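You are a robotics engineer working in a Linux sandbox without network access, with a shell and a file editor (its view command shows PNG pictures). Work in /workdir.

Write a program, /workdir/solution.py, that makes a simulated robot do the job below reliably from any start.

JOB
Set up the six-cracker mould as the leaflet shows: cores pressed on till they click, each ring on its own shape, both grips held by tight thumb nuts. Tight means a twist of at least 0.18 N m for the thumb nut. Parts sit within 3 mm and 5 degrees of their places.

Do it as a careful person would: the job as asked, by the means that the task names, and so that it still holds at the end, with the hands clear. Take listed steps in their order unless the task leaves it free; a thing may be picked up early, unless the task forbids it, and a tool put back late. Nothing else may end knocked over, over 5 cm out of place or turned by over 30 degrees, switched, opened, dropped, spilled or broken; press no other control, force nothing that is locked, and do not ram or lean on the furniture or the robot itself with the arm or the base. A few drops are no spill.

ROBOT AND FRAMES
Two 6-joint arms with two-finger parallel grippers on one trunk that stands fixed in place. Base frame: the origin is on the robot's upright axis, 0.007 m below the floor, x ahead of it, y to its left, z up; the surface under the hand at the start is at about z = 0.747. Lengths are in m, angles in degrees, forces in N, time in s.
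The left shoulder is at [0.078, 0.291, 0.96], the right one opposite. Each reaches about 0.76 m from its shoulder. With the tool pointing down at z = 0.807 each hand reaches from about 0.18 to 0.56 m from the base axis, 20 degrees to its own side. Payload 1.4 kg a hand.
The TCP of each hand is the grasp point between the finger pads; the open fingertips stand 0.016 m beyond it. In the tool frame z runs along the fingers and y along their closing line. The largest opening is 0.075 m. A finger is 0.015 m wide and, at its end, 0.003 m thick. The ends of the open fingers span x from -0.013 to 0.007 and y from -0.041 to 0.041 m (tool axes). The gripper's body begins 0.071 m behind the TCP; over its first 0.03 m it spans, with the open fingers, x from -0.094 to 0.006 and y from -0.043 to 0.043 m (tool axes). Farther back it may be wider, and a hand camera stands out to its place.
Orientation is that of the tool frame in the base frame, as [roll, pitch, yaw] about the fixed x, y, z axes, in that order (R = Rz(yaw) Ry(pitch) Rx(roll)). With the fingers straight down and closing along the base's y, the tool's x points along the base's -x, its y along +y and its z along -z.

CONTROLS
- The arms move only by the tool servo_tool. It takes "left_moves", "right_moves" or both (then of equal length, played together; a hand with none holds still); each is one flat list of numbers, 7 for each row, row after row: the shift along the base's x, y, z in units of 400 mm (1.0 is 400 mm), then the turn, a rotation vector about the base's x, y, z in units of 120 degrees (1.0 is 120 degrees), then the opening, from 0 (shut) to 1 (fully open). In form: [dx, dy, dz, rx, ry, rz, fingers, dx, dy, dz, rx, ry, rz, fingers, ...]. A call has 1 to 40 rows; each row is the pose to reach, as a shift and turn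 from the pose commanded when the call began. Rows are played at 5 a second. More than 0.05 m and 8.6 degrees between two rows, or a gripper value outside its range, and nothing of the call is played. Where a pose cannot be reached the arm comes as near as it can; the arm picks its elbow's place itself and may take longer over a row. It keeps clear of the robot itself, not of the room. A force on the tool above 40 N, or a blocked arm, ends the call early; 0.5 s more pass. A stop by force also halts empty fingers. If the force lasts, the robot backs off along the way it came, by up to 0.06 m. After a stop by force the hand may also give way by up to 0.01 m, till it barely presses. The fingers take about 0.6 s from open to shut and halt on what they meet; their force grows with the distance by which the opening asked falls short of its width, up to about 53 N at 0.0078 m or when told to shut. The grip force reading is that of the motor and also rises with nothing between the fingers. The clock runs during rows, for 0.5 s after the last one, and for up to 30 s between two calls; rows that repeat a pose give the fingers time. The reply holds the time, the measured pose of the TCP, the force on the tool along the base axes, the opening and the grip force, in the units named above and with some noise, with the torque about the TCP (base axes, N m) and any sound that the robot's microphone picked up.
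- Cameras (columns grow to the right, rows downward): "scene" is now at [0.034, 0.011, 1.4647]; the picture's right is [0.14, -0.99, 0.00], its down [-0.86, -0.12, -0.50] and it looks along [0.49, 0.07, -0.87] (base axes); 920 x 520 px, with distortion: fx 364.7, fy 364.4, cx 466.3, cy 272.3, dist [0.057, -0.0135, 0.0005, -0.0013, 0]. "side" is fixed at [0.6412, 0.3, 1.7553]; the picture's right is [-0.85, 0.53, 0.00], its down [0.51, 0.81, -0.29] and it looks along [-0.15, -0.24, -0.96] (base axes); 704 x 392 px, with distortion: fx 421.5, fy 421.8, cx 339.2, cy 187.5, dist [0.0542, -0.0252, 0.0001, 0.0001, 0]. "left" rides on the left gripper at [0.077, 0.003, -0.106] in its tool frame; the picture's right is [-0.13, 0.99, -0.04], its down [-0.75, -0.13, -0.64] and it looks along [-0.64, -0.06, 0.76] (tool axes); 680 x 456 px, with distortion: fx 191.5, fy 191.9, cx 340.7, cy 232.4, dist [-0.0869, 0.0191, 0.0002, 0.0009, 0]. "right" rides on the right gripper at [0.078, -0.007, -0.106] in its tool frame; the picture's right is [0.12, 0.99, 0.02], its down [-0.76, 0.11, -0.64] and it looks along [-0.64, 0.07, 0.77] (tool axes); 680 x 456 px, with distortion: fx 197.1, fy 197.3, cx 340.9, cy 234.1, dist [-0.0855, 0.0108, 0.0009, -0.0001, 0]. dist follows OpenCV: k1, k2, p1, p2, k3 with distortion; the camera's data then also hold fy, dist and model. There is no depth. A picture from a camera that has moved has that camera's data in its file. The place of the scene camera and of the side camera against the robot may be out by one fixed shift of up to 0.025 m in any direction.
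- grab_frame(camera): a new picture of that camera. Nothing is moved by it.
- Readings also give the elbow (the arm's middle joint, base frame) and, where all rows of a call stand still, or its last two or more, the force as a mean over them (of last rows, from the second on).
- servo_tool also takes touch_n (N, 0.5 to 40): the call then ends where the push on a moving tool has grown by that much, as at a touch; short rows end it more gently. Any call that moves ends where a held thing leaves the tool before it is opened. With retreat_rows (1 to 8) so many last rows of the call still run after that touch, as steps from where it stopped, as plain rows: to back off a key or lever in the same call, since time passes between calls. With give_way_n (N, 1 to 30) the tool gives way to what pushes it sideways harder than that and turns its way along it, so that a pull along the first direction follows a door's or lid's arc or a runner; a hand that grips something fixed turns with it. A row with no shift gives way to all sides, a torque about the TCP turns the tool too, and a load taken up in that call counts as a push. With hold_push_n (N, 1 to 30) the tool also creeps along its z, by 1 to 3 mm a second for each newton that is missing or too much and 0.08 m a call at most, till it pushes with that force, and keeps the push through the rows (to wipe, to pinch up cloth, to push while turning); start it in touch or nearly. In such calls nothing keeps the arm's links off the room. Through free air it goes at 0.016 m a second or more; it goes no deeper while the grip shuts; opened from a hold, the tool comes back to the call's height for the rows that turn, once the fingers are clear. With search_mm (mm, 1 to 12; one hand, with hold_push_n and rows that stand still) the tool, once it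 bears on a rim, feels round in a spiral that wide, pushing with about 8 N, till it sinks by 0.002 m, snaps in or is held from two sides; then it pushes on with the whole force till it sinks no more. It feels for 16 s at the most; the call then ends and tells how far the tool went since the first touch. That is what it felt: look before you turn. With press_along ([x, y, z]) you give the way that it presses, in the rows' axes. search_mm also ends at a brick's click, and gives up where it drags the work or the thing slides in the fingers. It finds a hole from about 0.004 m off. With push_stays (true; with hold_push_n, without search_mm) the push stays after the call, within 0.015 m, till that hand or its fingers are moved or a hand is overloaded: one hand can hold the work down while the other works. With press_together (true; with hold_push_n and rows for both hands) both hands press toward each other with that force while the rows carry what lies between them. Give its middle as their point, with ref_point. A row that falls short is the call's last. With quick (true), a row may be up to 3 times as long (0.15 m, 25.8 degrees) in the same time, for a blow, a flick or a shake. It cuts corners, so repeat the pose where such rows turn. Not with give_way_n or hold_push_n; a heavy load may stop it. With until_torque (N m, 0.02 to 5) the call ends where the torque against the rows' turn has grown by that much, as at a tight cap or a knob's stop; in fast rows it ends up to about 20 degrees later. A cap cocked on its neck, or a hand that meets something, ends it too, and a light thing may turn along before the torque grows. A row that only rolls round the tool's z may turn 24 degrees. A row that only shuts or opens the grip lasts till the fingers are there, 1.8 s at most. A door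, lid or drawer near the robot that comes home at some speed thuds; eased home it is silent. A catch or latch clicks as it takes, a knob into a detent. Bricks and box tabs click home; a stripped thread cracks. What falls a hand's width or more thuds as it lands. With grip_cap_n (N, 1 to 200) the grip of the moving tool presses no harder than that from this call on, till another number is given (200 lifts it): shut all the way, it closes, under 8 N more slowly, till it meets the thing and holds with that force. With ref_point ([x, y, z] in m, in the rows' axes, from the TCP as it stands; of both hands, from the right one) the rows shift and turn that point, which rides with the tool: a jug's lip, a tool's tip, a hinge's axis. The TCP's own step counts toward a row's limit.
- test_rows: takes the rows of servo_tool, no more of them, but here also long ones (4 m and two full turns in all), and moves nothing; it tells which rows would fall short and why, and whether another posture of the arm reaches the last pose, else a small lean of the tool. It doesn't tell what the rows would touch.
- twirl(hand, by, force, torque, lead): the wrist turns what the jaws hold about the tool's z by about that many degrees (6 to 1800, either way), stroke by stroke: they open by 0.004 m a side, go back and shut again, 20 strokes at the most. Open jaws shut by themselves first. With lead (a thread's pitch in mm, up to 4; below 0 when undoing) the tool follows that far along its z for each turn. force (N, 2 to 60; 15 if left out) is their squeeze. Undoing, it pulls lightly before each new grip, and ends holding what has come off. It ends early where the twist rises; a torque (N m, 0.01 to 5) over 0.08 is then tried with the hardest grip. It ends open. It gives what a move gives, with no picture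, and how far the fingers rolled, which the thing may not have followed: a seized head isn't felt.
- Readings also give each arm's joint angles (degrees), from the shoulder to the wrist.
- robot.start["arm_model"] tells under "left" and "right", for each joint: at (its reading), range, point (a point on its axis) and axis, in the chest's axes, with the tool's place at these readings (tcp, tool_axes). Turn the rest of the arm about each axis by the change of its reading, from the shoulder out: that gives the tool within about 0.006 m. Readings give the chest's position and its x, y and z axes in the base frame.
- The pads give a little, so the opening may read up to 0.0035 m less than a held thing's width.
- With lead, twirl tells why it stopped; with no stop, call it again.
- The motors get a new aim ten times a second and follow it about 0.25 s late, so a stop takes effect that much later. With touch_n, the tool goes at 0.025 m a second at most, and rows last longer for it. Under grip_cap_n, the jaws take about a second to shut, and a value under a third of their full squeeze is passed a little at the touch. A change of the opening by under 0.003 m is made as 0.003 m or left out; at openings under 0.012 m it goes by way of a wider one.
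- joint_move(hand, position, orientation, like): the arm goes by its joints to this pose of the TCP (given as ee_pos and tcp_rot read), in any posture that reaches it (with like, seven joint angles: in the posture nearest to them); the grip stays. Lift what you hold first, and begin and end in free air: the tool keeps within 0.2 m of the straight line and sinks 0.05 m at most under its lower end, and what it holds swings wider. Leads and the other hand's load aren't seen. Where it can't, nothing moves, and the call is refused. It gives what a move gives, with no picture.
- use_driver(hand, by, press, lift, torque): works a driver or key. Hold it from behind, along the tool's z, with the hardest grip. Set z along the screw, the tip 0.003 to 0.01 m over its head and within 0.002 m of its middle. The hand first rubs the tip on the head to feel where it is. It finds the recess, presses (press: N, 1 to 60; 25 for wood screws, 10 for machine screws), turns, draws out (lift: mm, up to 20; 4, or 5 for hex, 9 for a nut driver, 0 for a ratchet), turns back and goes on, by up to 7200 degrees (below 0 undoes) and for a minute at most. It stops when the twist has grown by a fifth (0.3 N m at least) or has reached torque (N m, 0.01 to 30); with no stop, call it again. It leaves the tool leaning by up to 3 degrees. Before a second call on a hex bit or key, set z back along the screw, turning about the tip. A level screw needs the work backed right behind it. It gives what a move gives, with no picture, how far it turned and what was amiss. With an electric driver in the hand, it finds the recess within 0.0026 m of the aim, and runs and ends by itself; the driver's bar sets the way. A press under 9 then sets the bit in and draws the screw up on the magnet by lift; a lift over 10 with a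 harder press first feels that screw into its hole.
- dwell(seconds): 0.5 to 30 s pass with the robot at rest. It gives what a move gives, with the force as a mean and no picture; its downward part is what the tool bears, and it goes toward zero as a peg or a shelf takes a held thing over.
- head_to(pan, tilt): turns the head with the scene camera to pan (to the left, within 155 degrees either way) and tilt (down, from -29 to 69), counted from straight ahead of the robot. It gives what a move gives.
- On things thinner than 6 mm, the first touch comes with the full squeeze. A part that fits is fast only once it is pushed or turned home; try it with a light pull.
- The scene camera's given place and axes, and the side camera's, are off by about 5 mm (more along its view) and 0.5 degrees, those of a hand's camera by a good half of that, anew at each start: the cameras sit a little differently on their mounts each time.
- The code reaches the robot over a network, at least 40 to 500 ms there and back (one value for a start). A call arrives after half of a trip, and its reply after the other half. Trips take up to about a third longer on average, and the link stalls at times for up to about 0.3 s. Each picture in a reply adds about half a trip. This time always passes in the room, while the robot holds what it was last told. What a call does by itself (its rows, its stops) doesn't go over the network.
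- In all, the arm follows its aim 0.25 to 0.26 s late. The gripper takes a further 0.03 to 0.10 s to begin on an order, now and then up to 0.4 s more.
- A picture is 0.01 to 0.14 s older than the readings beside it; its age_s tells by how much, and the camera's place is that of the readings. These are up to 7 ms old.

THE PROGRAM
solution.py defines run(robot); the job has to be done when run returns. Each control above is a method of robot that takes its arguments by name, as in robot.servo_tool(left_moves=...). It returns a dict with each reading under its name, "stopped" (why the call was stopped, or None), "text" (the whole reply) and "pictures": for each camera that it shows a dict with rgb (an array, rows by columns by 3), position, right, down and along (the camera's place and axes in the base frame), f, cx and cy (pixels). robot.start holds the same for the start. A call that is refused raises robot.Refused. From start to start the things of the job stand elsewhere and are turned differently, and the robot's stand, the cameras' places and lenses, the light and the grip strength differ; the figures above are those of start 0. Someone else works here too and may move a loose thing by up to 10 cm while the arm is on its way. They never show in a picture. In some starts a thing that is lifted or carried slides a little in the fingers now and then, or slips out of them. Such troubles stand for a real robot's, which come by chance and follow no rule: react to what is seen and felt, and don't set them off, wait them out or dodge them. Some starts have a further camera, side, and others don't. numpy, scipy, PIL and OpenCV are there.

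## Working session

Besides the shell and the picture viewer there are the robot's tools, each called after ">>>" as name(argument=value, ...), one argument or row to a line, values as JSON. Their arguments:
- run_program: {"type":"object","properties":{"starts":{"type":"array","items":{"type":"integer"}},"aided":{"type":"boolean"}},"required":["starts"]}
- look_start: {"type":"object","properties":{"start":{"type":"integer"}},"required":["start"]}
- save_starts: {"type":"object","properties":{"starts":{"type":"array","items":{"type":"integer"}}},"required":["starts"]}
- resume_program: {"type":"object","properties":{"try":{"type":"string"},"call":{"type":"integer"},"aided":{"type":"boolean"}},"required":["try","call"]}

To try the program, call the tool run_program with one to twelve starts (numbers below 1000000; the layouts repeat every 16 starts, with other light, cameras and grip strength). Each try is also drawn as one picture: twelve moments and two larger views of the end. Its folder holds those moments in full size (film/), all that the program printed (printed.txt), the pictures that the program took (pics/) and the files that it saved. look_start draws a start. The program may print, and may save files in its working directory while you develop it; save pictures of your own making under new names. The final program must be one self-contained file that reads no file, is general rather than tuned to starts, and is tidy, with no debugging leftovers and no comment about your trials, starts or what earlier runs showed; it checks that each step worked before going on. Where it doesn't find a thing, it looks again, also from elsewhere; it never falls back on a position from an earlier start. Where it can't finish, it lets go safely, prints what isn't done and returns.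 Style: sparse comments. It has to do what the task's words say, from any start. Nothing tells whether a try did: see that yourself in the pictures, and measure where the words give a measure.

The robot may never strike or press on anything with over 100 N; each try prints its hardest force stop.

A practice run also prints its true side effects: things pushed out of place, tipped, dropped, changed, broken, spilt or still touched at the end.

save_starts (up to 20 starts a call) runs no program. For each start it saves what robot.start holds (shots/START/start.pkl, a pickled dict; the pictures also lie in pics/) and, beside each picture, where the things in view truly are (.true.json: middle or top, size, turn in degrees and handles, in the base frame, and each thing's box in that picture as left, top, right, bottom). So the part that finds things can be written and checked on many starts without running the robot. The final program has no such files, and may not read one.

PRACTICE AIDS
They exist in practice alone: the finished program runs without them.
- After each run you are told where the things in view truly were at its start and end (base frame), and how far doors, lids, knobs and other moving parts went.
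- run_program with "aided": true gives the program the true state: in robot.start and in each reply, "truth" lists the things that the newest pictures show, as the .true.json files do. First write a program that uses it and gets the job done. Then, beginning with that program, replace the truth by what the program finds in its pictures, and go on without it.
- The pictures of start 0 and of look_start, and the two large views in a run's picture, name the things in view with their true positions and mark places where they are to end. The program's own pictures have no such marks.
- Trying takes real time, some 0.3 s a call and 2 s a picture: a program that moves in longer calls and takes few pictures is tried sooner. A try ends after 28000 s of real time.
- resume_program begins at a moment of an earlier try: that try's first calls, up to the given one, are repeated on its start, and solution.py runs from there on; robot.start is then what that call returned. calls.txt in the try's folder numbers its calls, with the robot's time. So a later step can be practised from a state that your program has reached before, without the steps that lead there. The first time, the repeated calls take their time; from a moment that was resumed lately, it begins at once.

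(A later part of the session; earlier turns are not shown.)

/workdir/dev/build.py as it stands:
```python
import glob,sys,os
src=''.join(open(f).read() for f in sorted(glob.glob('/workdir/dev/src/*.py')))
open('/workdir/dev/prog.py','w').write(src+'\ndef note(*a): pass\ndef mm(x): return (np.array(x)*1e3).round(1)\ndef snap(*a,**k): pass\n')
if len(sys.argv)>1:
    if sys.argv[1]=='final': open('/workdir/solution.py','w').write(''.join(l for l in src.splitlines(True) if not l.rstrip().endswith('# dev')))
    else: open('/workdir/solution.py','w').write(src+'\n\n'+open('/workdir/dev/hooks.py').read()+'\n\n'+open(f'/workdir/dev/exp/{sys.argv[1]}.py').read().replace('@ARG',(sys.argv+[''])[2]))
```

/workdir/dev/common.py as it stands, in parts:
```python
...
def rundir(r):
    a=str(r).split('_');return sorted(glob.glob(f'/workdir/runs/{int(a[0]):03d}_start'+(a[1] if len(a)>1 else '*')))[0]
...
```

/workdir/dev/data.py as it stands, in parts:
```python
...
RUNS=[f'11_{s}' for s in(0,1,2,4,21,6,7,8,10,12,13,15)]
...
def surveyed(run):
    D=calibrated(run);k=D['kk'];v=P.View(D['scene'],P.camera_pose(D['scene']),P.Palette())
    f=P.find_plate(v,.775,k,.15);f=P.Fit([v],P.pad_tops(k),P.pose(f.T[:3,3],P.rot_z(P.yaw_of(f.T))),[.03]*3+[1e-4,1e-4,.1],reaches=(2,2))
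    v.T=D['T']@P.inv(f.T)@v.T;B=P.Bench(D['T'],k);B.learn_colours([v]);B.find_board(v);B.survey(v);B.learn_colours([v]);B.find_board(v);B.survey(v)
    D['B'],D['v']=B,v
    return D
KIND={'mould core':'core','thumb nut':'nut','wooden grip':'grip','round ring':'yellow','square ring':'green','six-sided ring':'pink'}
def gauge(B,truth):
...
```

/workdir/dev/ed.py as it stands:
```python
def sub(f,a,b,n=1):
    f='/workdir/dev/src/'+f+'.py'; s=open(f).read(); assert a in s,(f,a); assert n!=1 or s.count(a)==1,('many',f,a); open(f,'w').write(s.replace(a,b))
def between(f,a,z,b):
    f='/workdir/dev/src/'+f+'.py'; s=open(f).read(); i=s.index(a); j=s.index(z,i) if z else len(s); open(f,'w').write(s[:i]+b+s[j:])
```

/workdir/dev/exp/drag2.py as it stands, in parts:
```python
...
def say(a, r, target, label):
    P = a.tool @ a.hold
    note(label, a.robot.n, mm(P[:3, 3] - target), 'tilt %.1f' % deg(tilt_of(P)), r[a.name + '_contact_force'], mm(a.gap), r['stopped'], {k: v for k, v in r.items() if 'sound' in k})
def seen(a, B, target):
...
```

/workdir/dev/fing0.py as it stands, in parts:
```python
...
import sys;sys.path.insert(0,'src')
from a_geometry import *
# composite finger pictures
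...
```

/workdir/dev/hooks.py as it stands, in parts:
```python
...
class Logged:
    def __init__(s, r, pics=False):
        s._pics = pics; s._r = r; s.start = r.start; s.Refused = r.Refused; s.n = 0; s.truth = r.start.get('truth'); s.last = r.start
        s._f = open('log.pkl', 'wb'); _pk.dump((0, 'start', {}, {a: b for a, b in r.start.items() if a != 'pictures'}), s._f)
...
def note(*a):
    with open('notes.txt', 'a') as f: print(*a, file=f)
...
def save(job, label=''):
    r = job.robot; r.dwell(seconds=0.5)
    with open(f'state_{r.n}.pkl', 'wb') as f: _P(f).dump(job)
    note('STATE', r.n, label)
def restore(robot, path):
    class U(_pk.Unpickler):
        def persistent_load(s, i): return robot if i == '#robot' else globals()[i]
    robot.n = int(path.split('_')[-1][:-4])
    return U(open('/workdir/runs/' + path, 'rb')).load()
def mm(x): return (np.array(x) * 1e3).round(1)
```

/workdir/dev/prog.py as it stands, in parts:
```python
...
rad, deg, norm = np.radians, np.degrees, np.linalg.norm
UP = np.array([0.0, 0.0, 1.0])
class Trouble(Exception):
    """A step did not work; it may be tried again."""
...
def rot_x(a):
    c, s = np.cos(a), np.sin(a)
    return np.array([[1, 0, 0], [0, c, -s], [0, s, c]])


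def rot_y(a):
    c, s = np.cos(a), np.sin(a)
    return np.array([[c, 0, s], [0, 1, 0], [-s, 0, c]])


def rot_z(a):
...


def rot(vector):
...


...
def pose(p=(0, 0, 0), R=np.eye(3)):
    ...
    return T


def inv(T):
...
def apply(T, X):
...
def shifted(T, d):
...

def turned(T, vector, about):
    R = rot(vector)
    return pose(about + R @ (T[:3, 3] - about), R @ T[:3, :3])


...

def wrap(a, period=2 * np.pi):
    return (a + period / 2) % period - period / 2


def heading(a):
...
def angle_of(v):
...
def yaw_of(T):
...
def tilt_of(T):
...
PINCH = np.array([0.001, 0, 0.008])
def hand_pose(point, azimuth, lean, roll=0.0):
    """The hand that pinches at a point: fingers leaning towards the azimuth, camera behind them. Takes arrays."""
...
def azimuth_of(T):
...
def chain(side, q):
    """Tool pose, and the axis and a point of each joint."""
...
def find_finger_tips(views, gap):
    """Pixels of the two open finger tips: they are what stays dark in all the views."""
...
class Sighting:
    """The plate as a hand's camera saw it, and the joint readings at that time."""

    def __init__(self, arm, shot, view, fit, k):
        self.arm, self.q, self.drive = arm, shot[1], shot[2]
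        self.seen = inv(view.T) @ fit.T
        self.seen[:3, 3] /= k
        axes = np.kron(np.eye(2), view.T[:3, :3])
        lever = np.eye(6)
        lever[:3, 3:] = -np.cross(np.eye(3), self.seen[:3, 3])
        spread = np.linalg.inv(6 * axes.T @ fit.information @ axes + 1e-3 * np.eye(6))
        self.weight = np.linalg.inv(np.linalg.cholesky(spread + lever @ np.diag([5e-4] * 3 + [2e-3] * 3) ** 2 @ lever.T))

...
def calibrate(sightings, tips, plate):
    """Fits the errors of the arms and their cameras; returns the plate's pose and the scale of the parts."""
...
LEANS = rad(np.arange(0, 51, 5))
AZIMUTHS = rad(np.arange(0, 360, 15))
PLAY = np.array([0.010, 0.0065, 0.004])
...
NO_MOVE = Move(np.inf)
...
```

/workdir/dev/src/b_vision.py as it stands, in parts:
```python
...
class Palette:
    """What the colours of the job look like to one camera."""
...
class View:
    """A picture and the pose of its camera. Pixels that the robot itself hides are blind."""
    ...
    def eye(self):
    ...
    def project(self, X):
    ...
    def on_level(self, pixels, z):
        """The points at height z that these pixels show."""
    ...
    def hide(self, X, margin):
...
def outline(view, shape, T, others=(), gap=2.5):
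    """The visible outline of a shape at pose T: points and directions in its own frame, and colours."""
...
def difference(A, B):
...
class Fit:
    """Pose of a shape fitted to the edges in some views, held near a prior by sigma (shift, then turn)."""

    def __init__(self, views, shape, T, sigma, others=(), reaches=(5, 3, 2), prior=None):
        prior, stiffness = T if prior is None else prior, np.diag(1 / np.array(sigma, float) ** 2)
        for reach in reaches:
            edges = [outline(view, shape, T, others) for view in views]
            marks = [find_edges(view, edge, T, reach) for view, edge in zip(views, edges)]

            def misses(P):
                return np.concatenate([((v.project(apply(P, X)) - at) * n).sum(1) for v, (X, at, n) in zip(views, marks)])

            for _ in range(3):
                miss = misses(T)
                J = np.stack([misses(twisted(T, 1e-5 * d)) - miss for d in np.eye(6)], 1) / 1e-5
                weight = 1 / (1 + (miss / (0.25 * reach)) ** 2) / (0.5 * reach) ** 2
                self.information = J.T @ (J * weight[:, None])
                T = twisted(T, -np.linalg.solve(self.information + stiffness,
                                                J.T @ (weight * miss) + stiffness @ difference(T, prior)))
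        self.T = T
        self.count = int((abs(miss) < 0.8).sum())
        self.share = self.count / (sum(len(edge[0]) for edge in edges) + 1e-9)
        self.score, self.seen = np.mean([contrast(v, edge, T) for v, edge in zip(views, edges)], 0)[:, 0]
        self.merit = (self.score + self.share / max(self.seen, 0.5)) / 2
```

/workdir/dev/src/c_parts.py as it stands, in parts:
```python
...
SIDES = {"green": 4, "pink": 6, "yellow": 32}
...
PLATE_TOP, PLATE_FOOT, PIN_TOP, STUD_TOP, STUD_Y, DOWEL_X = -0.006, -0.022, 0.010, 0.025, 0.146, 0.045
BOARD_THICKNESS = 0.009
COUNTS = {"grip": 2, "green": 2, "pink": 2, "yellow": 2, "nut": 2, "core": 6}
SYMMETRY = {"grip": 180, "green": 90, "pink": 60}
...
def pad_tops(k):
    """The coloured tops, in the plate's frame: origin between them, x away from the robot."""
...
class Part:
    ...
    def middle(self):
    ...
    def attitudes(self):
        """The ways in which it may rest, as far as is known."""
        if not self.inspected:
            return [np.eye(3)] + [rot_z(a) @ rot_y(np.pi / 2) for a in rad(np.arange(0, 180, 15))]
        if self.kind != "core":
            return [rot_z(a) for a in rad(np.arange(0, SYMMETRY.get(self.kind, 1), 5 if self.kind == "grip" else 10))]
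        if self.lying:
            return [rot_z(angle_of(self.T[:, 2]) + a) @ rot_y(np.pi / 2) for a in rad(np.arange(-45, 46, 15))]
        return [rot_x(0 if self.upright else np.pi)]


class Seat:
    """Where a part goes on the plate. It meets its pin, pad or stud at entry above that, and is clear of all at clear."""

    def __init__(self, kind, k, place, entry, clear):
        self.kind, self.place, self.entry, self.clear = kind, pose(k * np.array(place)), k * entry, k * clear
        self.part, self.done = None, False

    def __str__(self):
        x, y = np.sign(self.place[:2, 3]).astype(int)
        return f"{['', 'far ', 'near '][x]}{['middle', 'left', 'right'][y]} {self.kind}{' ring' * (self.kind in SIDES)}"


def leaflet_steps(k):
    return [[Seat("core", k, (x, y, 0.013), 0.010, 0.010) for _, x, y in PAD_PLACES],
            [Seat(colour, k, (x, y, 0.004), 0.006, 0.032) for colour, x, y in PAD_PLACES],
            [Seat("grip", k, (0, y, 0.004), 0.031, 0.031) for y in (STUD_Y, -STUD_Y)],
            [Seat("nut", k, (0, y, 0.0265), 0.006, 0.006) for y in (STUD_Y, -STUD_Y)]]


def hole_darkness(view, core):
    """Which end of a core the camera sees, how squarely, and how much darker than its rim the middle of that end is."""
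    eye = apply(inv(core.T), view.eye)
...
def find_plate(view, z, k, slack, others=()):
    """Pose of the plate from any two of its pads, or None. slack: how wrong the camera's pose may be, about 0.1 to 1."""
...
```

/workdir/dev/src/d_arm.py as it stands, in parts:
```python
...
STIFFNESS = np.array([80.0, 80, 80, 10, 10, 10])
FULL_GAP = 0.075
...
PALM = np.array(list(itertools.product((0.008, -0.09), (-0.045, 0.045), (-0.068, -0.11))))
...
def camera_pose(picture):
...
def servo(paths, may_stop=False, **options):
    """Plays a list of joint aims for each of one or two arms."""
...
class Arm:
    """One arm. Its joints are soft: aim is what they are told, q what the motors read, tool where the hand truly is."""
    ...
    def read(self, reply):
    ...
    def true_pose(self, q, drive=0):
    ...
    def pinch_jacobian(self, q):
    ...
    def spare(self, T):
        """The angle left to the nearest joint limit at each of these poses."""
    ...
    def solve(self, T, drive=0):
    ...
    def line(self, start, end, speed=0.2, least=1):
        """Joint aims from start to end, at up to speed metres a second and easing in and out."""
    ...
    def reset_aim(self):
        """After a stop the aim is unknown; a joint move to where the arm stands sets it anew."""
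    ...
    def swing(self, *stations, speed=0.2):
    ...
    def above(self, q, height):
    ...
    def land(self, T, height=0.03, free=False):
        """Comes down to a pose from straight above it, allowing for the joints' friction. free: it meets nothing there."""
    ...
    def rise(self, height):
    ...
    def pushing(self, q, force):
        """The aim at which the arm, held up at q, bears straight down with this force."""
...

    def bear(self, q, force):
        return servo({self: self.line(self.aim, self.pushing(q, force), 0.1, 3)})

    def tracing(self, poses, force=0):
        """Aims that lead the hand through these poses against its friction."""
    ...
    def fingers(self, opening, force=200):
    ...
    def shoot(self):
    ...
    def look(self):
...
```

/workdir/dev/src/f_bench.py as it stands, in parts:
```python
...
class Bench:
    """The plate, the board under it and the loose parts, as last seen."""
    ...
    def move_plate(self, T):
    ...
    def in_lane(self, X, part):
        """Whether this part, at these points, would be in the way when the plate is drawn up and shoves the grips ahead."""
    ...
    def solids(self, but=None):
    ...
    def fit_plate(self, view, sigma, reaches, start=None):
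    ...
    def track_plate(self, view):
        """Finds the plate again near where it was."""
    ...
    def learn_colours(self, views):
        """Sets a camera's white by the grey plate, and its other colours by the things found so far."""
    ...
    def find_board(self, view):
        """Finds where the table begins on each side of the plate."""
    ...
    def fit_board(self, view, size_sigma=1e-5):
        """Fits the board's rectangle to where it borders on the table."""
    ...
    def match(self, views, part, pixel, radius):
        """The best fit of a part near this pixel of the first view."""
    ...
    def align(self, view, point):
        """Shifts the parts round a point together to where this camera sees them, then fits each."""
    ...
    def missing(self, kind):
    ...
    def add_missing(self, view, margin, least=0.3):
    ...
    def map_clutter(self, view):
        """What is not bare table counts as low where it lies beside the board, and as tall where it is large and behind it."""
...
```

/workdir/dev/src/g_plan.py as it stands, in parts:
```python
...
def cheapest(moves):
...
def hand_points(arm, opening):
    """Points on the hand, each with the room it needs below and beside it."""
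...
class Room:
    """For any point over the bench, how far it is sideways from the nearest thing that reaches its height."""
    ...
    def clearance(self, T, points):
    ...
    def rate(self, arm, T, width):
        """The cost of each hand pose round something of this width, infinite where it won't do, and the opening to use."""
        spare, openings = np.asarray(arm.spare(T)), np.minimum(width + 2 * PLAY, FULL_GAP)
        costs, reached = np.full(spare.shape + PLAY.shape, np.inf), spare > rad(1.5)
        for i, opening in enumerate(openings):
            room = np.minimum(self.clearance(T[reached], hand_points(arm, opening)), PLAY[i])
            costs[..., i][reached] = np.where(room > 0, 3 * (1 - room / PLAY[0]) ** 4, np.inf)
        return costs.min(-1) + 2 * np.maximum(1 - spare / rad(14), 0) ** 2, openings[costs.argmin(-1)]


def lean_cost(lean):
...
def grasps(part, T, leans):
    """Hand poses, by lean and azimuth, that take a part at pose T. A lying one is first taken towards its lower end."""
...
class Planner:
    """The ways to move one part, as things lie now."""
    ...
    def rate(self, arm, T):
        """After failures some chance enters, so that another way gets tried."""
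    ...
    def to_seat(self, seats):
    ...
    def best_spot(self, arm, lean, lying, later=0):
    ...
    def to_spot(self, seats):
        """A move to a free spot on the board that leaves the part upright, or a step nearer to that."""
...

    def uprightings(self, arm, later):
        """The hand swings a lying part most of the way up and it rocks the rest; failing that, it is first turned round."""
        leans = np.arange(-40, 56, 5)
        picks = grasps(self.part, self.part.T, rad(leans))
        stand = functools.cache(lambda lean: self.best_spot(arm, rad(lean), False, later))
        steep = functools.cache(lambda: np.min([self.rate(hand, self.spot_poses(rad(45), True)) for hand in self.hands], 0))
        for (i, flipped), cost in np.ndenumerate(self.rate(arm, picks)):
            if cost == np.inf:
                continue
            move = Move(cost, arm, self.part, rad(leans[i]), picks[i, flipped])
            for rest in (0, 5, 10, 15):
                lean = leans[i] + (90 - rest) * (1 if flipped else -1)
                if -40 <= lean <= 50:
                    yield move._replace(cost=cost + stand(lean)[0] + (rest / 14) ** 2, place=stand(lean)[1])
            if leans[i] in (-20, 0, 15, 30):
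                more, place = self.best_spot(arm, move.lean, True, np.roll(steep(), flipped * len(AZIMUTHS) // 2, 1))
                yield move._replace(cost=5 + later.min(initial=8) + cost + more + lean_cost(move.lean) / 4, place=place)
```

```bash
cd /workdir && cat > dev/src/h_cell.py <<'E'


# ---------------------------------------------------------------- looking and getting about

# Reach, bearing off the plate, height, azimuth, lean and roll of the views in which a hand gets to know its errors.
CALIBRATION_VIEWS = [
    (0.50, 0, 0.15, 0, 35, 0), (0.58, 0, 0.12, 0, 45, 0), (0.50, 18, 0.11, -50, 30, 20), (0.44, 12, 0.10, -30, 15, 0),
    (0.38, 25, 0.10, -45, 5, 0), (0.36, 0, 0.17, 0, 35, 0), (0.42, -12, 0.10, 30, 15, 0), (0.50, -14, 0.11, 45, 30, -20),
    (0.53, 0, 0.09, 0, 20, 25), (0.44, 0, 0.08, 0, 0, 0), (0.38, -10, 0.08, 75, -5, 0), (0.52, 5, 0.08, -10, 15, -25)]
WORK_HEIGHT = 0.775
CUBE = np.array(list(itertools.product((-1, 1), repeat=3)))
TRUNK = CUBE * [0.125, 0.36, 0.05] + [0, 0, 0.845]


class Cell:
    """The robot at the bench: what it sees and how it gets about."""

    def __init__(self, robot):
        self.robot, self.arms = robot, [Arm(robot, "left"), Arm(robot, "right")]
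        self.palette, self.head_error = Palette(), np.eye(4)
        self.bench, self.hands, self.centre = None, [], np.array([0.6, 0, WORK_HEIGHT])

    def route(self, arm, goal):
        """Swings to these joint angles, lifted at the shoulder as little as clears everything."""
        ways = [np.array([arm.q, goal]) - [0, lift, 0, 0, 0, 0] for lift in rad([0, 2, 4, 7, 10, 14, 19, 25])]
        blocked = [0]
        if self.bench and arm in self.hands:
            room, points = Room(self.bench, arm.held), hand_points(arm, max(arm.gap, arm.opening))
            if arm.held:
                load = apply(arm.hold, np.vstack([arm.held.bulk * [share, share, 1] for share in (0.2, 0.6, 1)]))
                points = np.vstack([points, np.pad(load, ((0, 0), (0, 2)))])
            poses = np.array([[arm.true_pose(q) for q in np.linspace(*way, 30)] for way in ways])
            blocked = (room.clearance(poses, points + [0, 0, 0, 0.018, 0.012]) < 0).sum(1)
        way = ways[np.argmin(blocked)]
        arm.swing(*(way if way is not ways[0] else []), goal)

    def park(self, arm):
        outward = np.clip(rad(30) - arm.side * arm.bearing(self.centre), 0, rad(50))
        q = np.r_[-outward, rad([-15, 90, 65, 0, 0])]
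        if abs(arm.q - q).max() > rad(4):
            self.route(arm, q)

    def approach(self, arm, T, height=0.0, lift=0.0, alone=True):
        """Brings the hand to some height over a pose, and higher still by a lift at the shoulder."""
        for other in self.arms:
            if alone and other is not arm:
                self.park(other)
        self.route(arm, arm.above(arm.solve(T), height) - [0, lift, 0, 0, 0, 0])

    def overview(self):
        for arm in self.arms:
            self.park(arm)
        picture = self.robot.grab_frame(camera="scene")["pictures"]["scene"]
        view = View(picture, self.head_error @ camera_pose(picture), self.palette)
        view.hide(TRUNK, 2)
        for arm in self.arms:
            tool, _, joints = chain(arm.side, arm.q)
            joints = [arm.root - 0.03 * UP, *joints[1:5], apply(tool, PALM.mean(0))]
            for ends in zip(joints, joints[1:]):
                view.hide(np.vstack([end + 0.042 * CUBE for end in ends]), 2)
        return view

    def face_plate(self):
        for pan in (None, 0, 35, -35):
            if pan is not None:
                self.robot.head_to(pan=pan, tilt=50)
            view = self.overview()
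            fit = find_plate(view, WORK_HEIGHT, 1, 0.15)
            if fit:
                self.centre = view.on_level(view.project(fit.T[:3, 3]), WORK_HEIGHT)[0]
                self.robot.head_to(pan=float(deg(angle_of(self.centre))), tilt=55)
                return
        raise Trouble("the plate is not to be seen")

    def tour(self, arm):
        """Pictures of the plate from many postures."""
        shots = []
        for reach, off, height, azimuth, lean, roll in CALIBRATION_VIEWS:
            bearing = arm.bearing(self.centre) - arm.side * rad(off)
            place = (arm.root + min(reach, arm.distance(self.centre) - 0.02) * heading(bearing)) * [1, 1, 0]
            T = hand_pose(place + (WORK_HEIGHT + height) * UP, bearing - arm.side * rad(azimuth), rad(lean), arm.side * rad(roll))
            if arm.spare(T) > rad(1):
                self.approach(arm, T)
                shots.append(arm.shoot())
        return shots

    def get_bearings(self):
        """Calibrates the arms and the cameras on the plate and finds the parts."""
        self.face_plate()
        self.hands = [arm for arm in self.arms if arm.distance(self.centre) < 0.8]
        shots, sightings, tips, plate = {arm: self.tour(arm) for arm in self.hands}, [], {}, None
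        for arm in self.hands:
            views = [arm.view(*shot) for shot in shots[arm]]
            pixels = find_finger_tips(views, arm.gap)
            if pixels is not None:
                tips[arm] = (views[0], arm.gap, pixels)
            for shot, view in zip(shots[arm], views):
                fit = find_plate(view, WORK_HEIGHT, 1, 1)
                if fit:
                    sightings.append(Sighting(arm, shot, view, Fit([view], pad_tops(1), fit.T, [1] * 6, reaches=(2, 2))))
                    plate = fit.T
            note('calibration', arm.name, len(views), sum(s.arm is arm for s in sightings), arm in tips)  # dev
            if sum(s.arm is arm for s in sightings) < 5:
                raise Trouble(f"the {arm.name} hand does not find the plate")
        bench = Bench(*calibrate(sightings, tips, plate))
        view = self.overview()
        fit = find_plate(view, bench.plate[2, 3], bench.k, 0.15)
        if not fit:
            raise Trouble("the plate is not to be seen")
        level = pose(fit.T[:3, 3], rot_z(yaw_of(fit.T)))
        error = bench.plate @ inv(Fit([view], pad_tops(bench.k), level, [0.03] * 3 + [1e-4, 1e-4, 0.1], reaches=(2, 2)).T)
        self.head_error, view.T = error @ self.head_error, error @ view.T
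        for _ in range(2):
            bench.learn_colours([view])
            bench.find_board(view)
            bench.parts = []
            bench.survey(view)
        for arm in self.hands:
            bench.learn_colours([arm.view(*shot) for shot in shots[arm]])
        bench.map_clutter(view)
        self.bench = bench

    def survey(self):
        view = self.overview()
        self.bench.track_plate(view)
        self.bench.fit_board(view)
        self.bench.survey(view)
        snap(view, [(p.shape, p.T) for p in self.bench.loose], 'survey', 200)  # dev
        audit(self)  # dev

    def look_at(self, arm, point, side=None, height=0.055):
        """A picture of a point from near by: low down, and from along the line of this azimuth if one is given."""
        leans = rad([0, 10, 20, 30, 40, 50])[:, None]
        poses = hand_pose(point + height * UP, AZIMUTHS, leans)
        costs = Room(self.bench).rate(arm, poses, FULL_GAP)[0] + lean_cost(leans - rad(15)) - 0.3 * np.cos(AZIMUTHS - arm.bearing(point))
        if side is not None:
            costs += 6 * np.sin(AZIMUTHS - side) ** 2
        if costs.min() == np.inf:
            raise Trouble("a place cannot be looked at")
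        arm.opening = FULL_GAP
        self.approach(arm, poses.reshape(-1, 4, 4)[costs.argmin()])
        return arm.look()

    def nearest_hand(self, point):
        return min(self.hands, key=lambda arm: abs(arm.distance(point) - 0.4))

    def sweep(self):
        """The hands look over the board for what the head does not find."""
        bench = self.bench
        for y, x in itertools.product((0.7, 0, -0.7), (-0.7, 0.3)):
            if any(bench.missing(kind) for kind in COUNTS):
                point = apply(bench.board, [*bench.board_half * (x, y), 0])
                arm = self.nearest_hand(point)
                point += (np.clip(arm.distance(point), 0.24, 0.58) - arm.distance(point)) * heading(arm.bearing(point))
                view = self.look_at(arm, point, height=0.14)
                bench.add_missing(view, 0.1, 0.55)
                snap(view, [(p.shape, p.T) for p in bench.loose], 'sweep', 220)  # dev

    def locate(self, part, views, radius):
        """Fits a loose part to a hand's pictures of it."""
        fit = self.bench.match(views, part, views[0].project(part.middle), radius)
        for view in views: snap(view, [(part.shape, fit.T if fit else part.T)], f'{part.kind} {fit.merit if fit else 0:.2f}')  # dev
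        if not fit or fit.merit < 0.3:
            self.bench.parts.remove(part)
            self.bench.phantoms.append(part.middle)
            raise Trouble(f"a {part.kind} is not where it was seen")
        note('  locate', part.kind, mm(fit.T[:3, 3] - part.middle), 'tilt %.0f merit %.2f' % (deg(tilt_of(fit.T)), fit.merit))  # dev
        part.T, part.verified = fit.T, True

    def inspect(self, core):
        """Tells from two sides whether a core stands or lies, and at which end its hole is."""
        arm = self.nearest_hand(core.middle)
        views = [self.look_at(arm, core.middle, angle_of(core.T[:, 2]) + np.pi / 2 if core.lying else arm.bearing(core.middle) + np.pi / 4)]
        self.bench.align(views[0], core.middle)
        views.append(self.look_at(arm, core.middle, azimuth_of(arm.tool) + np.pi / 2))
        self.locate(core, views, 0.008)
        if hole_darkness(views[0], core)[1] < 0.65 > hole_darkness(views[1], core)[1] and core.lying:
            views = [self.look_at(arm, core.middle, angle_of(core.T[:, 2]), 0.04), *views]
            self.locate(core, views, 0.003)
        end, squareness, darkness = max((hole_darkness(view, core) for view in views), key=lambda found: found[1])
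        note('  hole', arm.name, 'lying' if core.lying else 'standing', 'cos %.2f dark %.2f' % (squareness, darkness))  # dev
        if (darkness > 0.12) == (end > 0):
            core.T = core.T @ pose(R=rot_x(np.pi))
        core.inspected = True
E
cat > dev/src/i_handling.py <<'E'


# ---------------------------------------------------------------- handling the parts

class Worker(Cell):
    """The single operations of the job. Each checks its result and raises Trouble if it failed."""

    def regrasp(self, move):
        """The planned grasp adapted to where the part is now seen, and the opening for it."""
        poses = grasps(move.part, move.part.T, move.lean)[0]
        costs, openings = Room(self.bench, move.part).rate(move.arm, poses, 2 * move.part.half_width)
        turns = abs(wrap(np.array([azimuth_of(T) for T in poses]) - azimuth_of(move.pick)))
        costs = np.where(turns < rad(50), costs + 3 * turns, np.inf)
        if costs.min() == np.inf:
            raise Trouble(f"there is no room to take a {move.part.kind}")
        return poses[costs.argmin()], openings[costs.argmin()]

    def take(self, move):
        arm, part = move.arm, move.part
        arm.opening = FULL_GAP
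        self.approach(arm, move.pick, 0.04, rad(3.5))
        first = arm.look()
        self.bench.align(first, part.middle)
        self.locate(part, [first], 0.007)
        T, opening = self.regrasp(move)
        for _ in range(3):
            arm.opening, middle = opening, part.middle
            arm.land(T, 0.04, free=True)
            self.locate(part, [first, arm.look()], 0.003)
            T = shifted(T, part.middle - middle)
            miss = apply(arm.tool, PINCH) - apply(T, PINCH)
            note('  landed', mm(miss @ rot_z(azimuth_of(T))), 'opening', mm(opening))  # dev
            if norm(miss) < 0.0035:
                break
            arm.rise(0.03)
        hold = pose((inv(arm.tool) @ part.T)[:3, 3] * [1, 0, 1], (inv(T) @ part.T)[:3, :3])
        arm.fingers(0)
        if not arm.grips(part):
            raise Trouble(f"the fingers did not close on a {part.kind}")
        arm.held, arm.hold = part, hold
        arm.rise(0.04)
        self.check_hold(arm, arm.look(), 0.002, 0.0015)

    def check_hold(self, arm, view, level_sigma, height_sigma):
        """Fits the held part anew, for it may have slid in the fingers."""
        part = arm.held
        if not arm.grips(part):
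            raise Trouble(f"a {part.kind} slipped out of the fingers")
        sigma = [level_sigma, 0.0003, height_sigma, 0.005, 0.04, 0.01]
        fit = Fit([view], part.shape, view.tool @ arm.hold, sigma, reaches=(8, 5, 3, 2), axes=rot_z(azimuth_of(view.tool)))
        snap(view, [(part.shape, fit.T)], f'held {fit.merit:.2f} {fit.count}')  # dev
        d = difference(fit.T, view.tool @ arm.hold).reshape(2, 3) @ rot_z(azimuth_of(view.tool)); note('  held', mm(d[0]), deg(d[1]).round(1), 'merit %.2f' % fit.merit, 'gap', mm(arm.gap - 2 * part.half_width))  # dev
        if fit.merit > 0.3:
            arm.hold = inv(view.tool) @ fit.T

    def let_go(self, arm):
        """Takes the load off the arm, opens as far as there is room and lifts the hand away."""
        part, arm.held = arm.held, None
        arm.relax()
        arm.fingers(Room(self.bench, part).rate(arm, shifted(arm.tool, 0.004 * UP), arm.gap + 0.001)[1])
        arm.rise(0.035)

    def set_down(self, arm, place):
        part = arm.held
        self.approach(arm, place, 0.04)
        self.check_hold(arm, arm.look(), 0.001, 0.002)
        T = shifted(place, (self.bench.board[2, 3] - 0.003 - apply(place @ arm.hold, part.bulk)[:, 2].min()) * UP)
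        arm.land(T, 0.04)
        arm.bear(arm.solve(T), 1.5)
        note('  set down', mm(difference(arm.tool, T)[:3]), 'tilt %.0f' % deg(tilt_of(part.T)))  # dev
        self.let_go(arm)
        part.settle(self.bench.board[2, 3])

    def plate_seen(self, view):
        """The plate's pose as it appears to a hand, with that arm's errors in it."""
        fit = self.bench.fit_plate(view, [0.004, 0.004, 0.004, 0.008, 0.008, 0.015], (12, 8, 5, 3, 2))
        if fit.count < 25 or fit.merit < 0.25:
            raise Trouble("the hand does not find the plate")
        return fit.T

    def insert(self, move):
        """Brings the held part onto its pin, pad or stud. Returns the joint angles at which it is home."""
        arm, part, seat = move.arm, move.part, move.seat

        def sunk():
            view = arm.look()
            self.check_hold(arm, view, 0.0005, 0.002)
            off = inv(self.plate_seen(view) @ seat.place) @ view.tool @ arm.hold
            note('  sunk?', self.robot.n, mm(off[:3, 3]), 'tilt %.1f' % deg(tilt_of(off)))  # dev
            return off[2, 3] < min(0.45 * seat.entry, 0.005)

        T, plate = move.place, self.bench.plate
        self.approach(arm, T, seat.clear + 0.03)
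        arm.sounds = []
        for aside in (0, 0, 0.003, -0.003):
            arm.land(shifted(T, (seat.clear + 0.01) * UP), 0.02, free=True)
            view = arm.look()
            self.check_hold(arm, view, 0.001, 0.002)
            plate = self.plate_seen(view)
            note('  plate seen', mm(difference(plate @ seat.place, self.bench.plate @ seat.place)))  # dev
            T = seat.hand_for(plate, T, arm.hold)
            home = arm.solve(shifted(T, aside * heading(azimuth_of(T))))
            arm.land(shifted(arm.true_pose(home), (seat.entry - 0.003) * UP), seat.clear - seat.entry + 0.025)
            arm.bear(home, 4)
            if not sunk():
                arm.feel_for_hole()
                note('  search', self.robot.last['stopped'], [l for l in self.robot.last['text'].splitlines() if 'since' in l])  # dev
                home = arm.solve(shifted(arm.tool, (T[2, 3] - arm.tool[2, 3]) * UP))
                arm.bear(home, 4)
                if not sunk():
                    arm.relax()
                    arm.rise(0.03)
                    continue
            seat.part, part.seat = part, seat
            return home
        raise Trouble(f"the {seat} does not go on")

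    def press(self, arm, seat, home):
        for force in (13, 20, 26, 31, 35):
            if arm.sounds or arm.bear(home, force, may_stop=True)["stopped"]:
                break
            note('  press', force, arm.sounds, self.robot.last[arm.name + '_contact_force'], mm(difference(arm.tool, arm.true_pose(home))[:3]))  # dev
        seat.done = any("snap" in sound or "click" in sound for sound in arm.sounds)
        arm.bear(home, 0)

    def press_again(self, seat):
        """Takes hold of a core that is on its pin and presses it once more."""
        move = Planner(self.bench, self.hands, seat.part).to_seat([seat])
        if move.cost == np.inf:
            raise Trouble(f"the {seat} is out of reach")
        arm = move.arm
        arm.opening = 2 * seat.part.half_width + 0.02
        self.approach(arm, move.place, 0.035)
        T = self.plate_seen(arm.look()) @ inv(self.bench.plate) @ move.place
        arm.land(T)
        arm.fingers(0)
        arm.sounds = []
        if arm.grips(seat.part):
            self.press(arm, seat, arm.solve(T))
            low = arm.tool[2, 3]
            arm.bear(arm.solve(T), -4)
            seat.done |= arm.tool[2, 3] < low + 0.004
            arm.bear(arm.solve(T), 3)
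        else:
            seat.vacate()
        self.let_go(arm)

    def confirm(self, arm, seat):
        """Looks whether a part that the hand has left sits as it should."""
        view = arm.look()
        part, place = seat.part, self.plate_seen(view) @ seat.place
        fit = Fit([view], part.shape, place, [0.0007, 0.0007, 0.003, 0.05, 0.05, 0.03], self.bench.solids(part), (6, 4, 2))
        off = inv(place) @ fit.T
        snap(view, [(part.shape, fit.T)], f'seated {fit.merit:.2f}')  # dev
        note('  confirm', seat, mm(off[:3, 3]), 'tilt %.1f merit %.2f' % (deg(tilt_of(off)), fit.merit))  # dev
        part.T = self.bench.plate @ seat.place

    def put_in(self, move):
        arm, seat = move.arm, move.seat
        home = self.insert(move)
        if seat.kind == "core":
            self.press(arm, seat, home)
        self.let_go(arm)
        self.confirm(arm, seat)
        seat.done |= seat.kind not in ("core", "nut")

    def tighten(self, seat):
        """Runs a nut down its stud, stroke by stroke, and twists it tight."""
        nut = seat.part
        pinch = seat.place[:3, 3] + nut.pinch + (0.002 - self.bench.k * NUT_TRAVEL) * UP
        arm, lean, azimuths = Planner(self.bench, self.hands, nut).stroke(apply(self.bench.plate, pinch))
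        note('tighten', seat, arm.name, deg(lean).round(), deg(azimuths[[0, -1]]).round())  # dev
        opening = arm.opening = 2 * nut.half_width + 0.014
        self.approach(arm, hand_pose(apply(self.bench.plate, pinch), azimuths[0], lean), 0.035)
        point = apply(self.plate_seen(arm.look()), pinch)
        arm.land(hand_pose(point, azimuths[0], lean))
        turned_by = 0.0
        for _ in range(60):
            arm.fingers(0, 40)
            note('  grip', self.robot.n, mm(apply(arm.tool, PINCH) - point), mm(arm.gap), 'twist', arm.twist)  # dev
            if not arm.grips(nut):
                seat.vacate()
                raise Trouble(f"the {seat} has left its stud")
            poses = hand_pose(point, azimuths, lean)
            stopped = servo({arm: arm.tracing(poses, 2)}, may_stop=True, until_torque=0.15)["stopped"]
            rest = azimuths[wrap(azimuths - azimuth_of(arm.tool)) > 0]
            turned_by += azimuths[0] - rest.min(initial=azimuths[0])
            note('  stroke', self.robot.n, deg(turned_by).round(), mm(apply(arm.tool, PINCH) - point), 'twist', arm.twist, stopped)  # dev
            if stopped or turned_by > rad(9 * 360):
                if self.twist_tight(arm, point, lean, azimuths, opening):
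                    seat.done = True
                    break
                rest = azimuths[wrap(azimuths - azimuth_of(arm.tool)) > 0]
            if turned_by > rad(9 * 360):
                break
            self.swing_back(arm, point, lean, azimuths[0], opening)
        self.let_go(arm)
        self.confirm(arm, seat)
        if not seat.done:
            raise Trouble(f"the {seat} does not get tight")

    def swing_back(self, arm, point, lean, azimuth, opening):
        """Opens, and turns the hand about a nut to a new azimuth."""
        arm.relax(opening)
        turn = wrap(azimuth - azimuth_of(arm.tool))
        shares = np.linspace(0, 1, int(abs(turn) / rad(7)) + 3)
        heights = 0.005 * np.minimum(3 * np.sin(np.pi * shares), 1)[:, None]
        servo({arm: arm.tracing(hand_pose(point + heights * UP, azimuth + (shares - 1) * turn, lean))})

    def twist_tight(self, arm, point, lean, azimuths, opening):
        """Turns on in small steps until the twist is well over the one asked for; tells whether it got there."""
        start = min(azimuths.mean() + rad(25), azimuths[0])
        self.swing_back(arm, point, lean, start, opening)
        arm.fingers(0)
        twists = []
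        for azimuth in np.arange(start, max(start - rad(70), azimuths[-1]), -rad(3)):
            servo({arm: arm.tracing(hand_pose(point, azimuth - rad([0, 3]), lean))})
            twists.append(arm.twist)
            if np.mean(twists[-2:]) > FIRM_TWIST:
                break
        note('  twists', np.array(twists), arm.sounds)  # dev
        return np.mean(twists[-2:]) > FIRM_TWIST

    def slide_plate(self, distances, height, width):
        """Both hands pinch what stands at the plate's near corners and lead it along its x through these distances."""
        bench, yaw = self.bench, yaw_of(self.bench.plate)
        if len(self.hands) < 2:
            raise Trouble("the plate is out of one hand's reach")
        holds, room = {}, Room(bench)
        for arm in self.hands:
            poses = bench.plate @ hand_pose(bench.k * np.array([-DOWEL_X, -arm.side * STUD_Y, height]), 0, LEANS)
            costs, openings = room.rate(arm, poses, bench.k * width)
            for distance in distances:
                costs[arm.spare(shifted(poses, (distance + 0.015) * heading(yaw))) < 0] += 10 - LEANS[0]
            best = (costs + lean_cost(LEANS - rad(25))).argmin()
            if costs[best] == np.inf:
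                raise Trouble("there is no room to take the plate")
            arm.opening = openings[best]
            self.approach(arm, poses[best], 0.035, alone=False)
            holds[arm] = self.plate_seen(arm.look()) @ inv(bench.plate) @ poses[best]
            arm.land(holds[arm])
            arm.fingers(0)
            note('slide', arm.name, deg(LEANS[best]).round(), mm(arm.gap))  # dev
            if abs(arm.gap - bench.k * width) > 0.003:
                raise Trouble("the fingers did not close on the plate")
        told = np.zeros(2)
        for distance in distances:
            for _ in range(4):
                short = distance - np.array([(arm.tool - T)[:3, 3] @ heading(yaw) for arm, T in holds.items()])
                note('  short', mm(short), 'told', mm(told))  # dev
                if abs(short).max() < 0.003:
                    break
                goal = np.clip(told + short, distance - 0.035, distance + 0.035)
                steps, told = np.linspace(told, goal, int(abs(short).max() / 0.004) + 3).T, goal
                servo({arm: [arm.leading(T, s, distance, heading(yaw)) for s in own] for (arm, T), own in zip(holds.items(), steps)})
        servo({arm: np.linspace(arm.aim, arm.q, 4) for arm in holds})
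        bench.move_plate(shifted(bench.plate, (distance - short.mean()) * heading(yaw)))
        for arm in holds:
            self.let_go(arm)

    def hook(self, ring):
        """Reaches into a ring that is too far to be taken and draws it nearer."""
        bench, room = self.bench, Room(self.bench, ring)
        arm = min(self.hands, key=lambda hand: hand.distance(ring.middle))
        bearing = arm.bearing(ring.middle)
        x, y, _ = apply(inv(bench.board), ring.middle)
        side = bench.board_half[1] - 0.055
        end = apply(bench.board, [x + 0.6 - arm.distance(ring.middle), np.clip(y, -side, side), 0.010])
        short, lean, roll = (a.ravel() for a in np.meshgrid((0.003, 0.007, 0.011), rad(np.arange(45, 66, 2.5)), rad(np.arange(-90, 91, 30))))
        tips = np.linspace(ring.middle - short[:, None] * heading(bearing), end, 20)
        poses = hand_pose(tips, bearing, lean, roll) @ pose([0, 0, -0.007])
        costs = room.rate(arm, poses[::3], -FULL_GAP)[0].max(0) + 60 * short + 4 * lean + 0.3 * abs(roll)
        if costs.min() == np.inf:
            raise Trouble(f"a {ring.kind} ring is out of reach")
        i = costs.argmin(); note('hook', ring.kind, arm.name, 'distance %.3f' % arm.distance(ring.middle), mm(short[i]), deg(lean[i]).round(), deg(roll[i]).round())  # dev
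        poses, arm.opening = poses[:, costs.argmin()], FULL_GAP
        self.approach(arm, poses[0], 0, rad(6))
        view, seen = arm.look(), ring.middle
        self.locate(ring, [view], 0.015)
        poses = shifted(poses, np.linspace(ring.middle - seen, 0, len(poses)) @ np.outer(heading(bearing + np.pi / 2), heading(bearing + np.pi / 2)))
        arm.fingers(0)
        arm.land(poses[0], 0.025)
        note('  hooked', mm(difference(arm.tool, poses[0])[:3])); snap(arm.look(), [(ring.shape, ring.T)], 'hook')  # dev
        servo({arm: arm.tracing(poses)})
        note('  drawn', mm(difference(arm.tool, poses[-1])[:3])); snap(arm.look(), [(ring.shape, pose(end))], 'hook')  # dev
        arm.rise(0.035)
        ring.verified = False

    def recover(self):
        """Puts down what a hand still holds and lifts the hands off the work."""
        for arm in self.arms:
            arm.read(self.robot.dwell(seconds=0.5))
            part = arm.held
            if part and not part.seat and arm.grips(part):
                arm.relax()
                arm.rise(0.03)
                place = Planner(self.bench, self.hands, part).put_aside(arm)
                if place is not None:
                    self.set_down(arm, place)
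            if self.bench and arm.tool[2, 3] < self.bench.plate[2, 3] + 0.05:
                self.let_go(arm)
            arm.held = None
E
cat > dev/src/j_job.py <<'E'


# ---------------------------------------------------------------- the job

EASY_REACH = 0.645
MAX_TROUBLES = 30


class Job(Worker):
    """Decides what to do next."""

    drawn = 0.0

    def within_reach(self, seat, draw=0.0):
        point = apply(self.bench.plate, seat.place[:3, 3] - [draw, 0, 0])
        return min(arm.distance(point) for arm in self.hands) < EASY_REACH

    def deliver(self, part, seats):
        """Brings a part into one of the seats by as many moves as that needs; with no seats, just out of the way."""
        for _ in range(5):
            if not part.inspected:
                self.inspect(part)
            planner = Planner(self.bench, self.hands, part)
            move = planner.to_seat(seats) if part.upright else NO_MOVE
            if move.cost > 5:
                detour = planner.to_spot(seats)
                move = cheapest([move, detour._replace(cost=detour.cost + 1.5)])
            note('MOVE', self.robot.n, part.kind, mm(part.middle), 'tilt %.0f' % deg(tilt_of(part.T)), 'cost %.1f' % move.cost, move.cost < np.inf and (move.arm.name, int(round(deg(move.lean))), int(deg(azimuth_of(move.pick))), str(move.seat), mm(move.place[:3, 3]).tolist(), int(deg(azimuth_of(move.place))), int(180 - deg(tilt_of(move.place)))))  # dev
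            if move.cost == np.inf:
                return False
            self.take(move)
            if move.seat:
                self.put_in(move)
                return True
            self.set_down(move.arm, move.place)
            if not seats:
                return True
        raise Trouble(f"a {part.kind} does not get to its place")

    def draw_plate(self):
        """Clears the way for the plate and draws it up until all its seats are within reach."""
        bench = self.bench
        for part in sorted(bench.loose, key=lambda p: p.failures):
            if part.kind != "grip" and part.failures < 3 and (bench.in_lane(part.middle, part) or bench.on_brink(part)):
                self.busy = part
                if self.deliver(part, []):
                    return
        self.slide_plate([-bench.draw - 0.022, -bench.draw], 0.005, 0.006)
        self.drawn, bench.draw = self.drawn + bench.draw, 0.0

    def advance(self, step):
        """Does one thing towards a step of the leaflet."""
        bench = self.bench
        for seat in step:
            if seat.part and not seat.done:
                self.busy = seat.part
                return self.tighten(seat) if seat.kind == "nut" else self.press_again(seat)
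        seats = [seat for seat in step if not seat.part and (self.within_reach(seat) or not bench.draw)]
        if not seats:
            return self.draw_plate()
        parts = [part for part in bench.loose if any(seat.kind == part.kind for seat in seats)]
        parts.sort(key=lambda p: (p.failures, not bench.on_brink(p), p.lying, self.nearest_hand(p.middle).distance(p.middle)))
        for part in parts:
            self.busy = part
            if self.deliver(part, [seat for seat in seats if seat.kind == part.kind]):
                return None
        for part in parts:
            self.busy = part
            if part.kind in SIDES and self.nearest_hand(part.middle).distance(part.middle) > 0.63:
                return self.hook(part)
            for other in sorted(bench.loose, key=lambda p: norm(p.middle - part.middle))[1:3]:
                if self.deliver(other, []):
                    return None
        if not parts:
            bench.phantoms = []
            self.sweep()
        raise Trouble(f"no part for the {seats[0]} can be had")

    def attempt(self, action, *arguments):
        self.busy = None
        try:
            action(*arguments)
        except (Trouble, self.robot.Refused) as trouble:
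            print(f"trying again: {trouble}")
            note('TROUBLE', self.robot.n, trouble, [f.name for f in _tb.extract_tb(trouble.__traceback__)][1:])  # dev
            self.troubles += 1
            if self.busy:
                self.busy.failures += 1
            if self.troubles > MAX_TROUBLES:
                raise
            self.attempt(self.recover)

    def prepare(self):
        self.troubles = 0
        while not self.bench:
            self.attempt(self.get_bearings)
        self.attempt(self.sweep)
        draws = [d for d in np.arange(0, 0.12, 0.005) if all(self.within_reach(seat, d) for seat in self.bench.seats)]
        self.bench.draw = min(draws, default=0.12)
        note('k %.3f draw %.3f' % (self.bench.k, self.bench.draw))  # dev

    def assemble(self):
        for step in self.bench.steps:
            while not all(seat.done for seat in step):
                self.attempt(self.survey)
                save(self, ' '.join(str(int(sum(s.done for s in st))) for st in self.bench.steps))  # dev
                self.attempt(self.advance, step)
        if self.drawn > 0.02:
            self.attempt(self.survey)
            self.attempt(self.slide_plate, [self.drawn], 0.008, 0.036)
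        self.attempt(self.survey)
E
cat > /tmp/e2.py <<'E'
import sys; sys.path.insert(0,'/workdir/dev')
from ed import *
sub('e_calib','def __init__(self, arm, shot, view, fit, k):','def __init__(self, arm, shot, view, fit):')
sub('e_calib','''        self.seen[:3, 3] /= k
''','')
sub('b_vision','''held near a prior by sigma (shift, then turn)."""

    def __init__(self, views, shape, T, sigma, others=(), reaches=(5, 3, 2), prior=None):
        prior, stiffness = T if prior is None else prior, np.diag(1 / np.array(sigma, float) ** 2)''','''held near T by sigma (shifts, then turns, in these axes)."""

    def __init__(self, views, shape, T, sigma, others=(), reaches=(5, 3, 2), axes=np.eye(3)):
        scaled = np.kron(np.eye(2), axes) / sigma
        prior, stiffness = T, scaled @ scaled.T''')
sub('c_parts','''BOARD_THICKNESS = 0.009
''','''BOARD_THICKNESS, NUT_TRAVEL = 0.009, 0.005
FIRM_TWIST = 0.36  # as read, with the joints' friction: well over the 0.18 N m asked for
''')
sub('c_parts','''        return [rot_x(0 if self.upright else np.pi)]
''','''        return [rot_x(0 if self.upright else np.pi)]

    def settle(self, level):
        """It has been left on a surface, where it rocks onto its nearest face."""
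        if self.lying:
            R, height = rot_z(angle_of(self.T[:, 2])) @ rot_y(np.pi / 2), self.half_width
        else:
            R, height = rot_z(yaw_of(self.T)), self.half_height
        self.T, self.inspected = pose([*self.middle[:2], level + height], R), self.kind != "core"
''')
sub('c_parts','''        self.part, self.done = None, False

''','''        self.part, self.done = None, False

    def vacate(self):
        self.part.seat, self.part, self.done = None, None, False

    def hand_for(self, plate, T, hold):
        """The hand pose near T at which a part, held so, is in this seat."""
        goal = plate @ self.place
        off = inv(goal) @ T @ hold
        if tilt_of(off) > rad(14):
            raise Trouble(f"a {self.kind} has turned in the fingers")
        turn = np.cross(off[:3, 2], UP) - UP * (wrap(yaw_of(off), rad(SYMMETRY[self.kind])) if self.kind in SYMMETRY else 0)
        R = rot(goal[:3, :3] @ turn) @ T[:3, :3]
        return pose(goal[:3, 3] - R @ hold[:3, 3], R)

''')
between('a_geometry','def turned(','def wrap(','')
sub('d_arm','''    def bear(self, q, force):
        return servo({self: self.line(self.aim, self.pushing(q, force), 0.1, 3)})
''','''    def bear(self, q, force, may_stop=False):
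        return servo({self: self.line(self.aim, self.pushing(q, force), 0.1, 3)}, may_stop)

    def feel_for_hole(self):
        self.relax()
        servo({self: [self.aim] * 3}, True, hold_push_n=6, search_mm=4, press_along=[0, 0, -1])
        self.aim, self.aim_known = self.q.copy(), False

    def relax(self, opening=None):
        """Takes the load off what the hand touches, and then opens if told to."""
        self.reset_aim()
        servo({self: self.line(self.aim, self.q, 0.1, 2)})
        if opening:
            self.fingers(opening)

    def leading(self, T, distance, goal, direction):
        """The aim that leads the hand from T along a direction; beyond the goal it only adds to the force."""
        q = self.solve(shifted(T, min(distance, max(goal, 0)) * direction))
        return q + self.pinch_jacobian(q).T @ direction * 500 * max(distance - max(goal, 0), 0) / STIFFNESS

    def grips(self, part):
        return abs(self.gap + 0.001 - 2 * part.half_width) < 0.0035
''')
sub('g_plan','np.minimum(width + 2 * PLAY, FULL_GAP)','np.clip(width + 2 * PLAY, 0, FULL_GAP)')
sub('g_plan','''    def uprightings(self, arm, later):''','''    def put_aside(self, arm):
        """Where to put down a part that is in the hand, so that it stands if that can be had."""
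        axis = arm.hold[:3, 2]
        lean = np.arctan2(-axis[0], -axis[2])
        lying = not rad(-35) < lean < rad(55)
        cost, place = self.best_spot(arm, np.clip(wrap(lean + np.pi / 2, np.pi) if lying else lean, rad(-35), rad(50)), lying)
        return place if cost < np.inf else None

    def stroke(self, point):
        """The arm, lean and run of azimuths that turn a nut at this point farthest clockwise in one grip."""
        ways = []
        for arm, lean in itertools.product(self.hands, LEANS):
            azimuths = arm.bearing(point) + rad(np.arange(77, -78, -7))
            free = np.r_[False, self.rate(arm, hand_pose(point, azimuths, lean)) < 1.6 + 0.5 * self.part.failures, False]
            for first, last in np.nonzero(np.diff(free))[0].reshape(-1, 2):
                ways.append((last - first - 12 * abs(lean - rad(10)), arm, lean, azimuths[first:last]))
        if max([len(way[3]) for way in ways], default=0) < 6:
            raise Trouble("there is no room to turn a nut")
        return max(ways, key=lambda way: way[0])[1:]

    def uprightings(self, arm, later):''')
E
python3 /tmp/e2.py
cat >> dev/hooks.py <<'E'
_R = [None]
def snap(view, items, label, half=None):
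    try:
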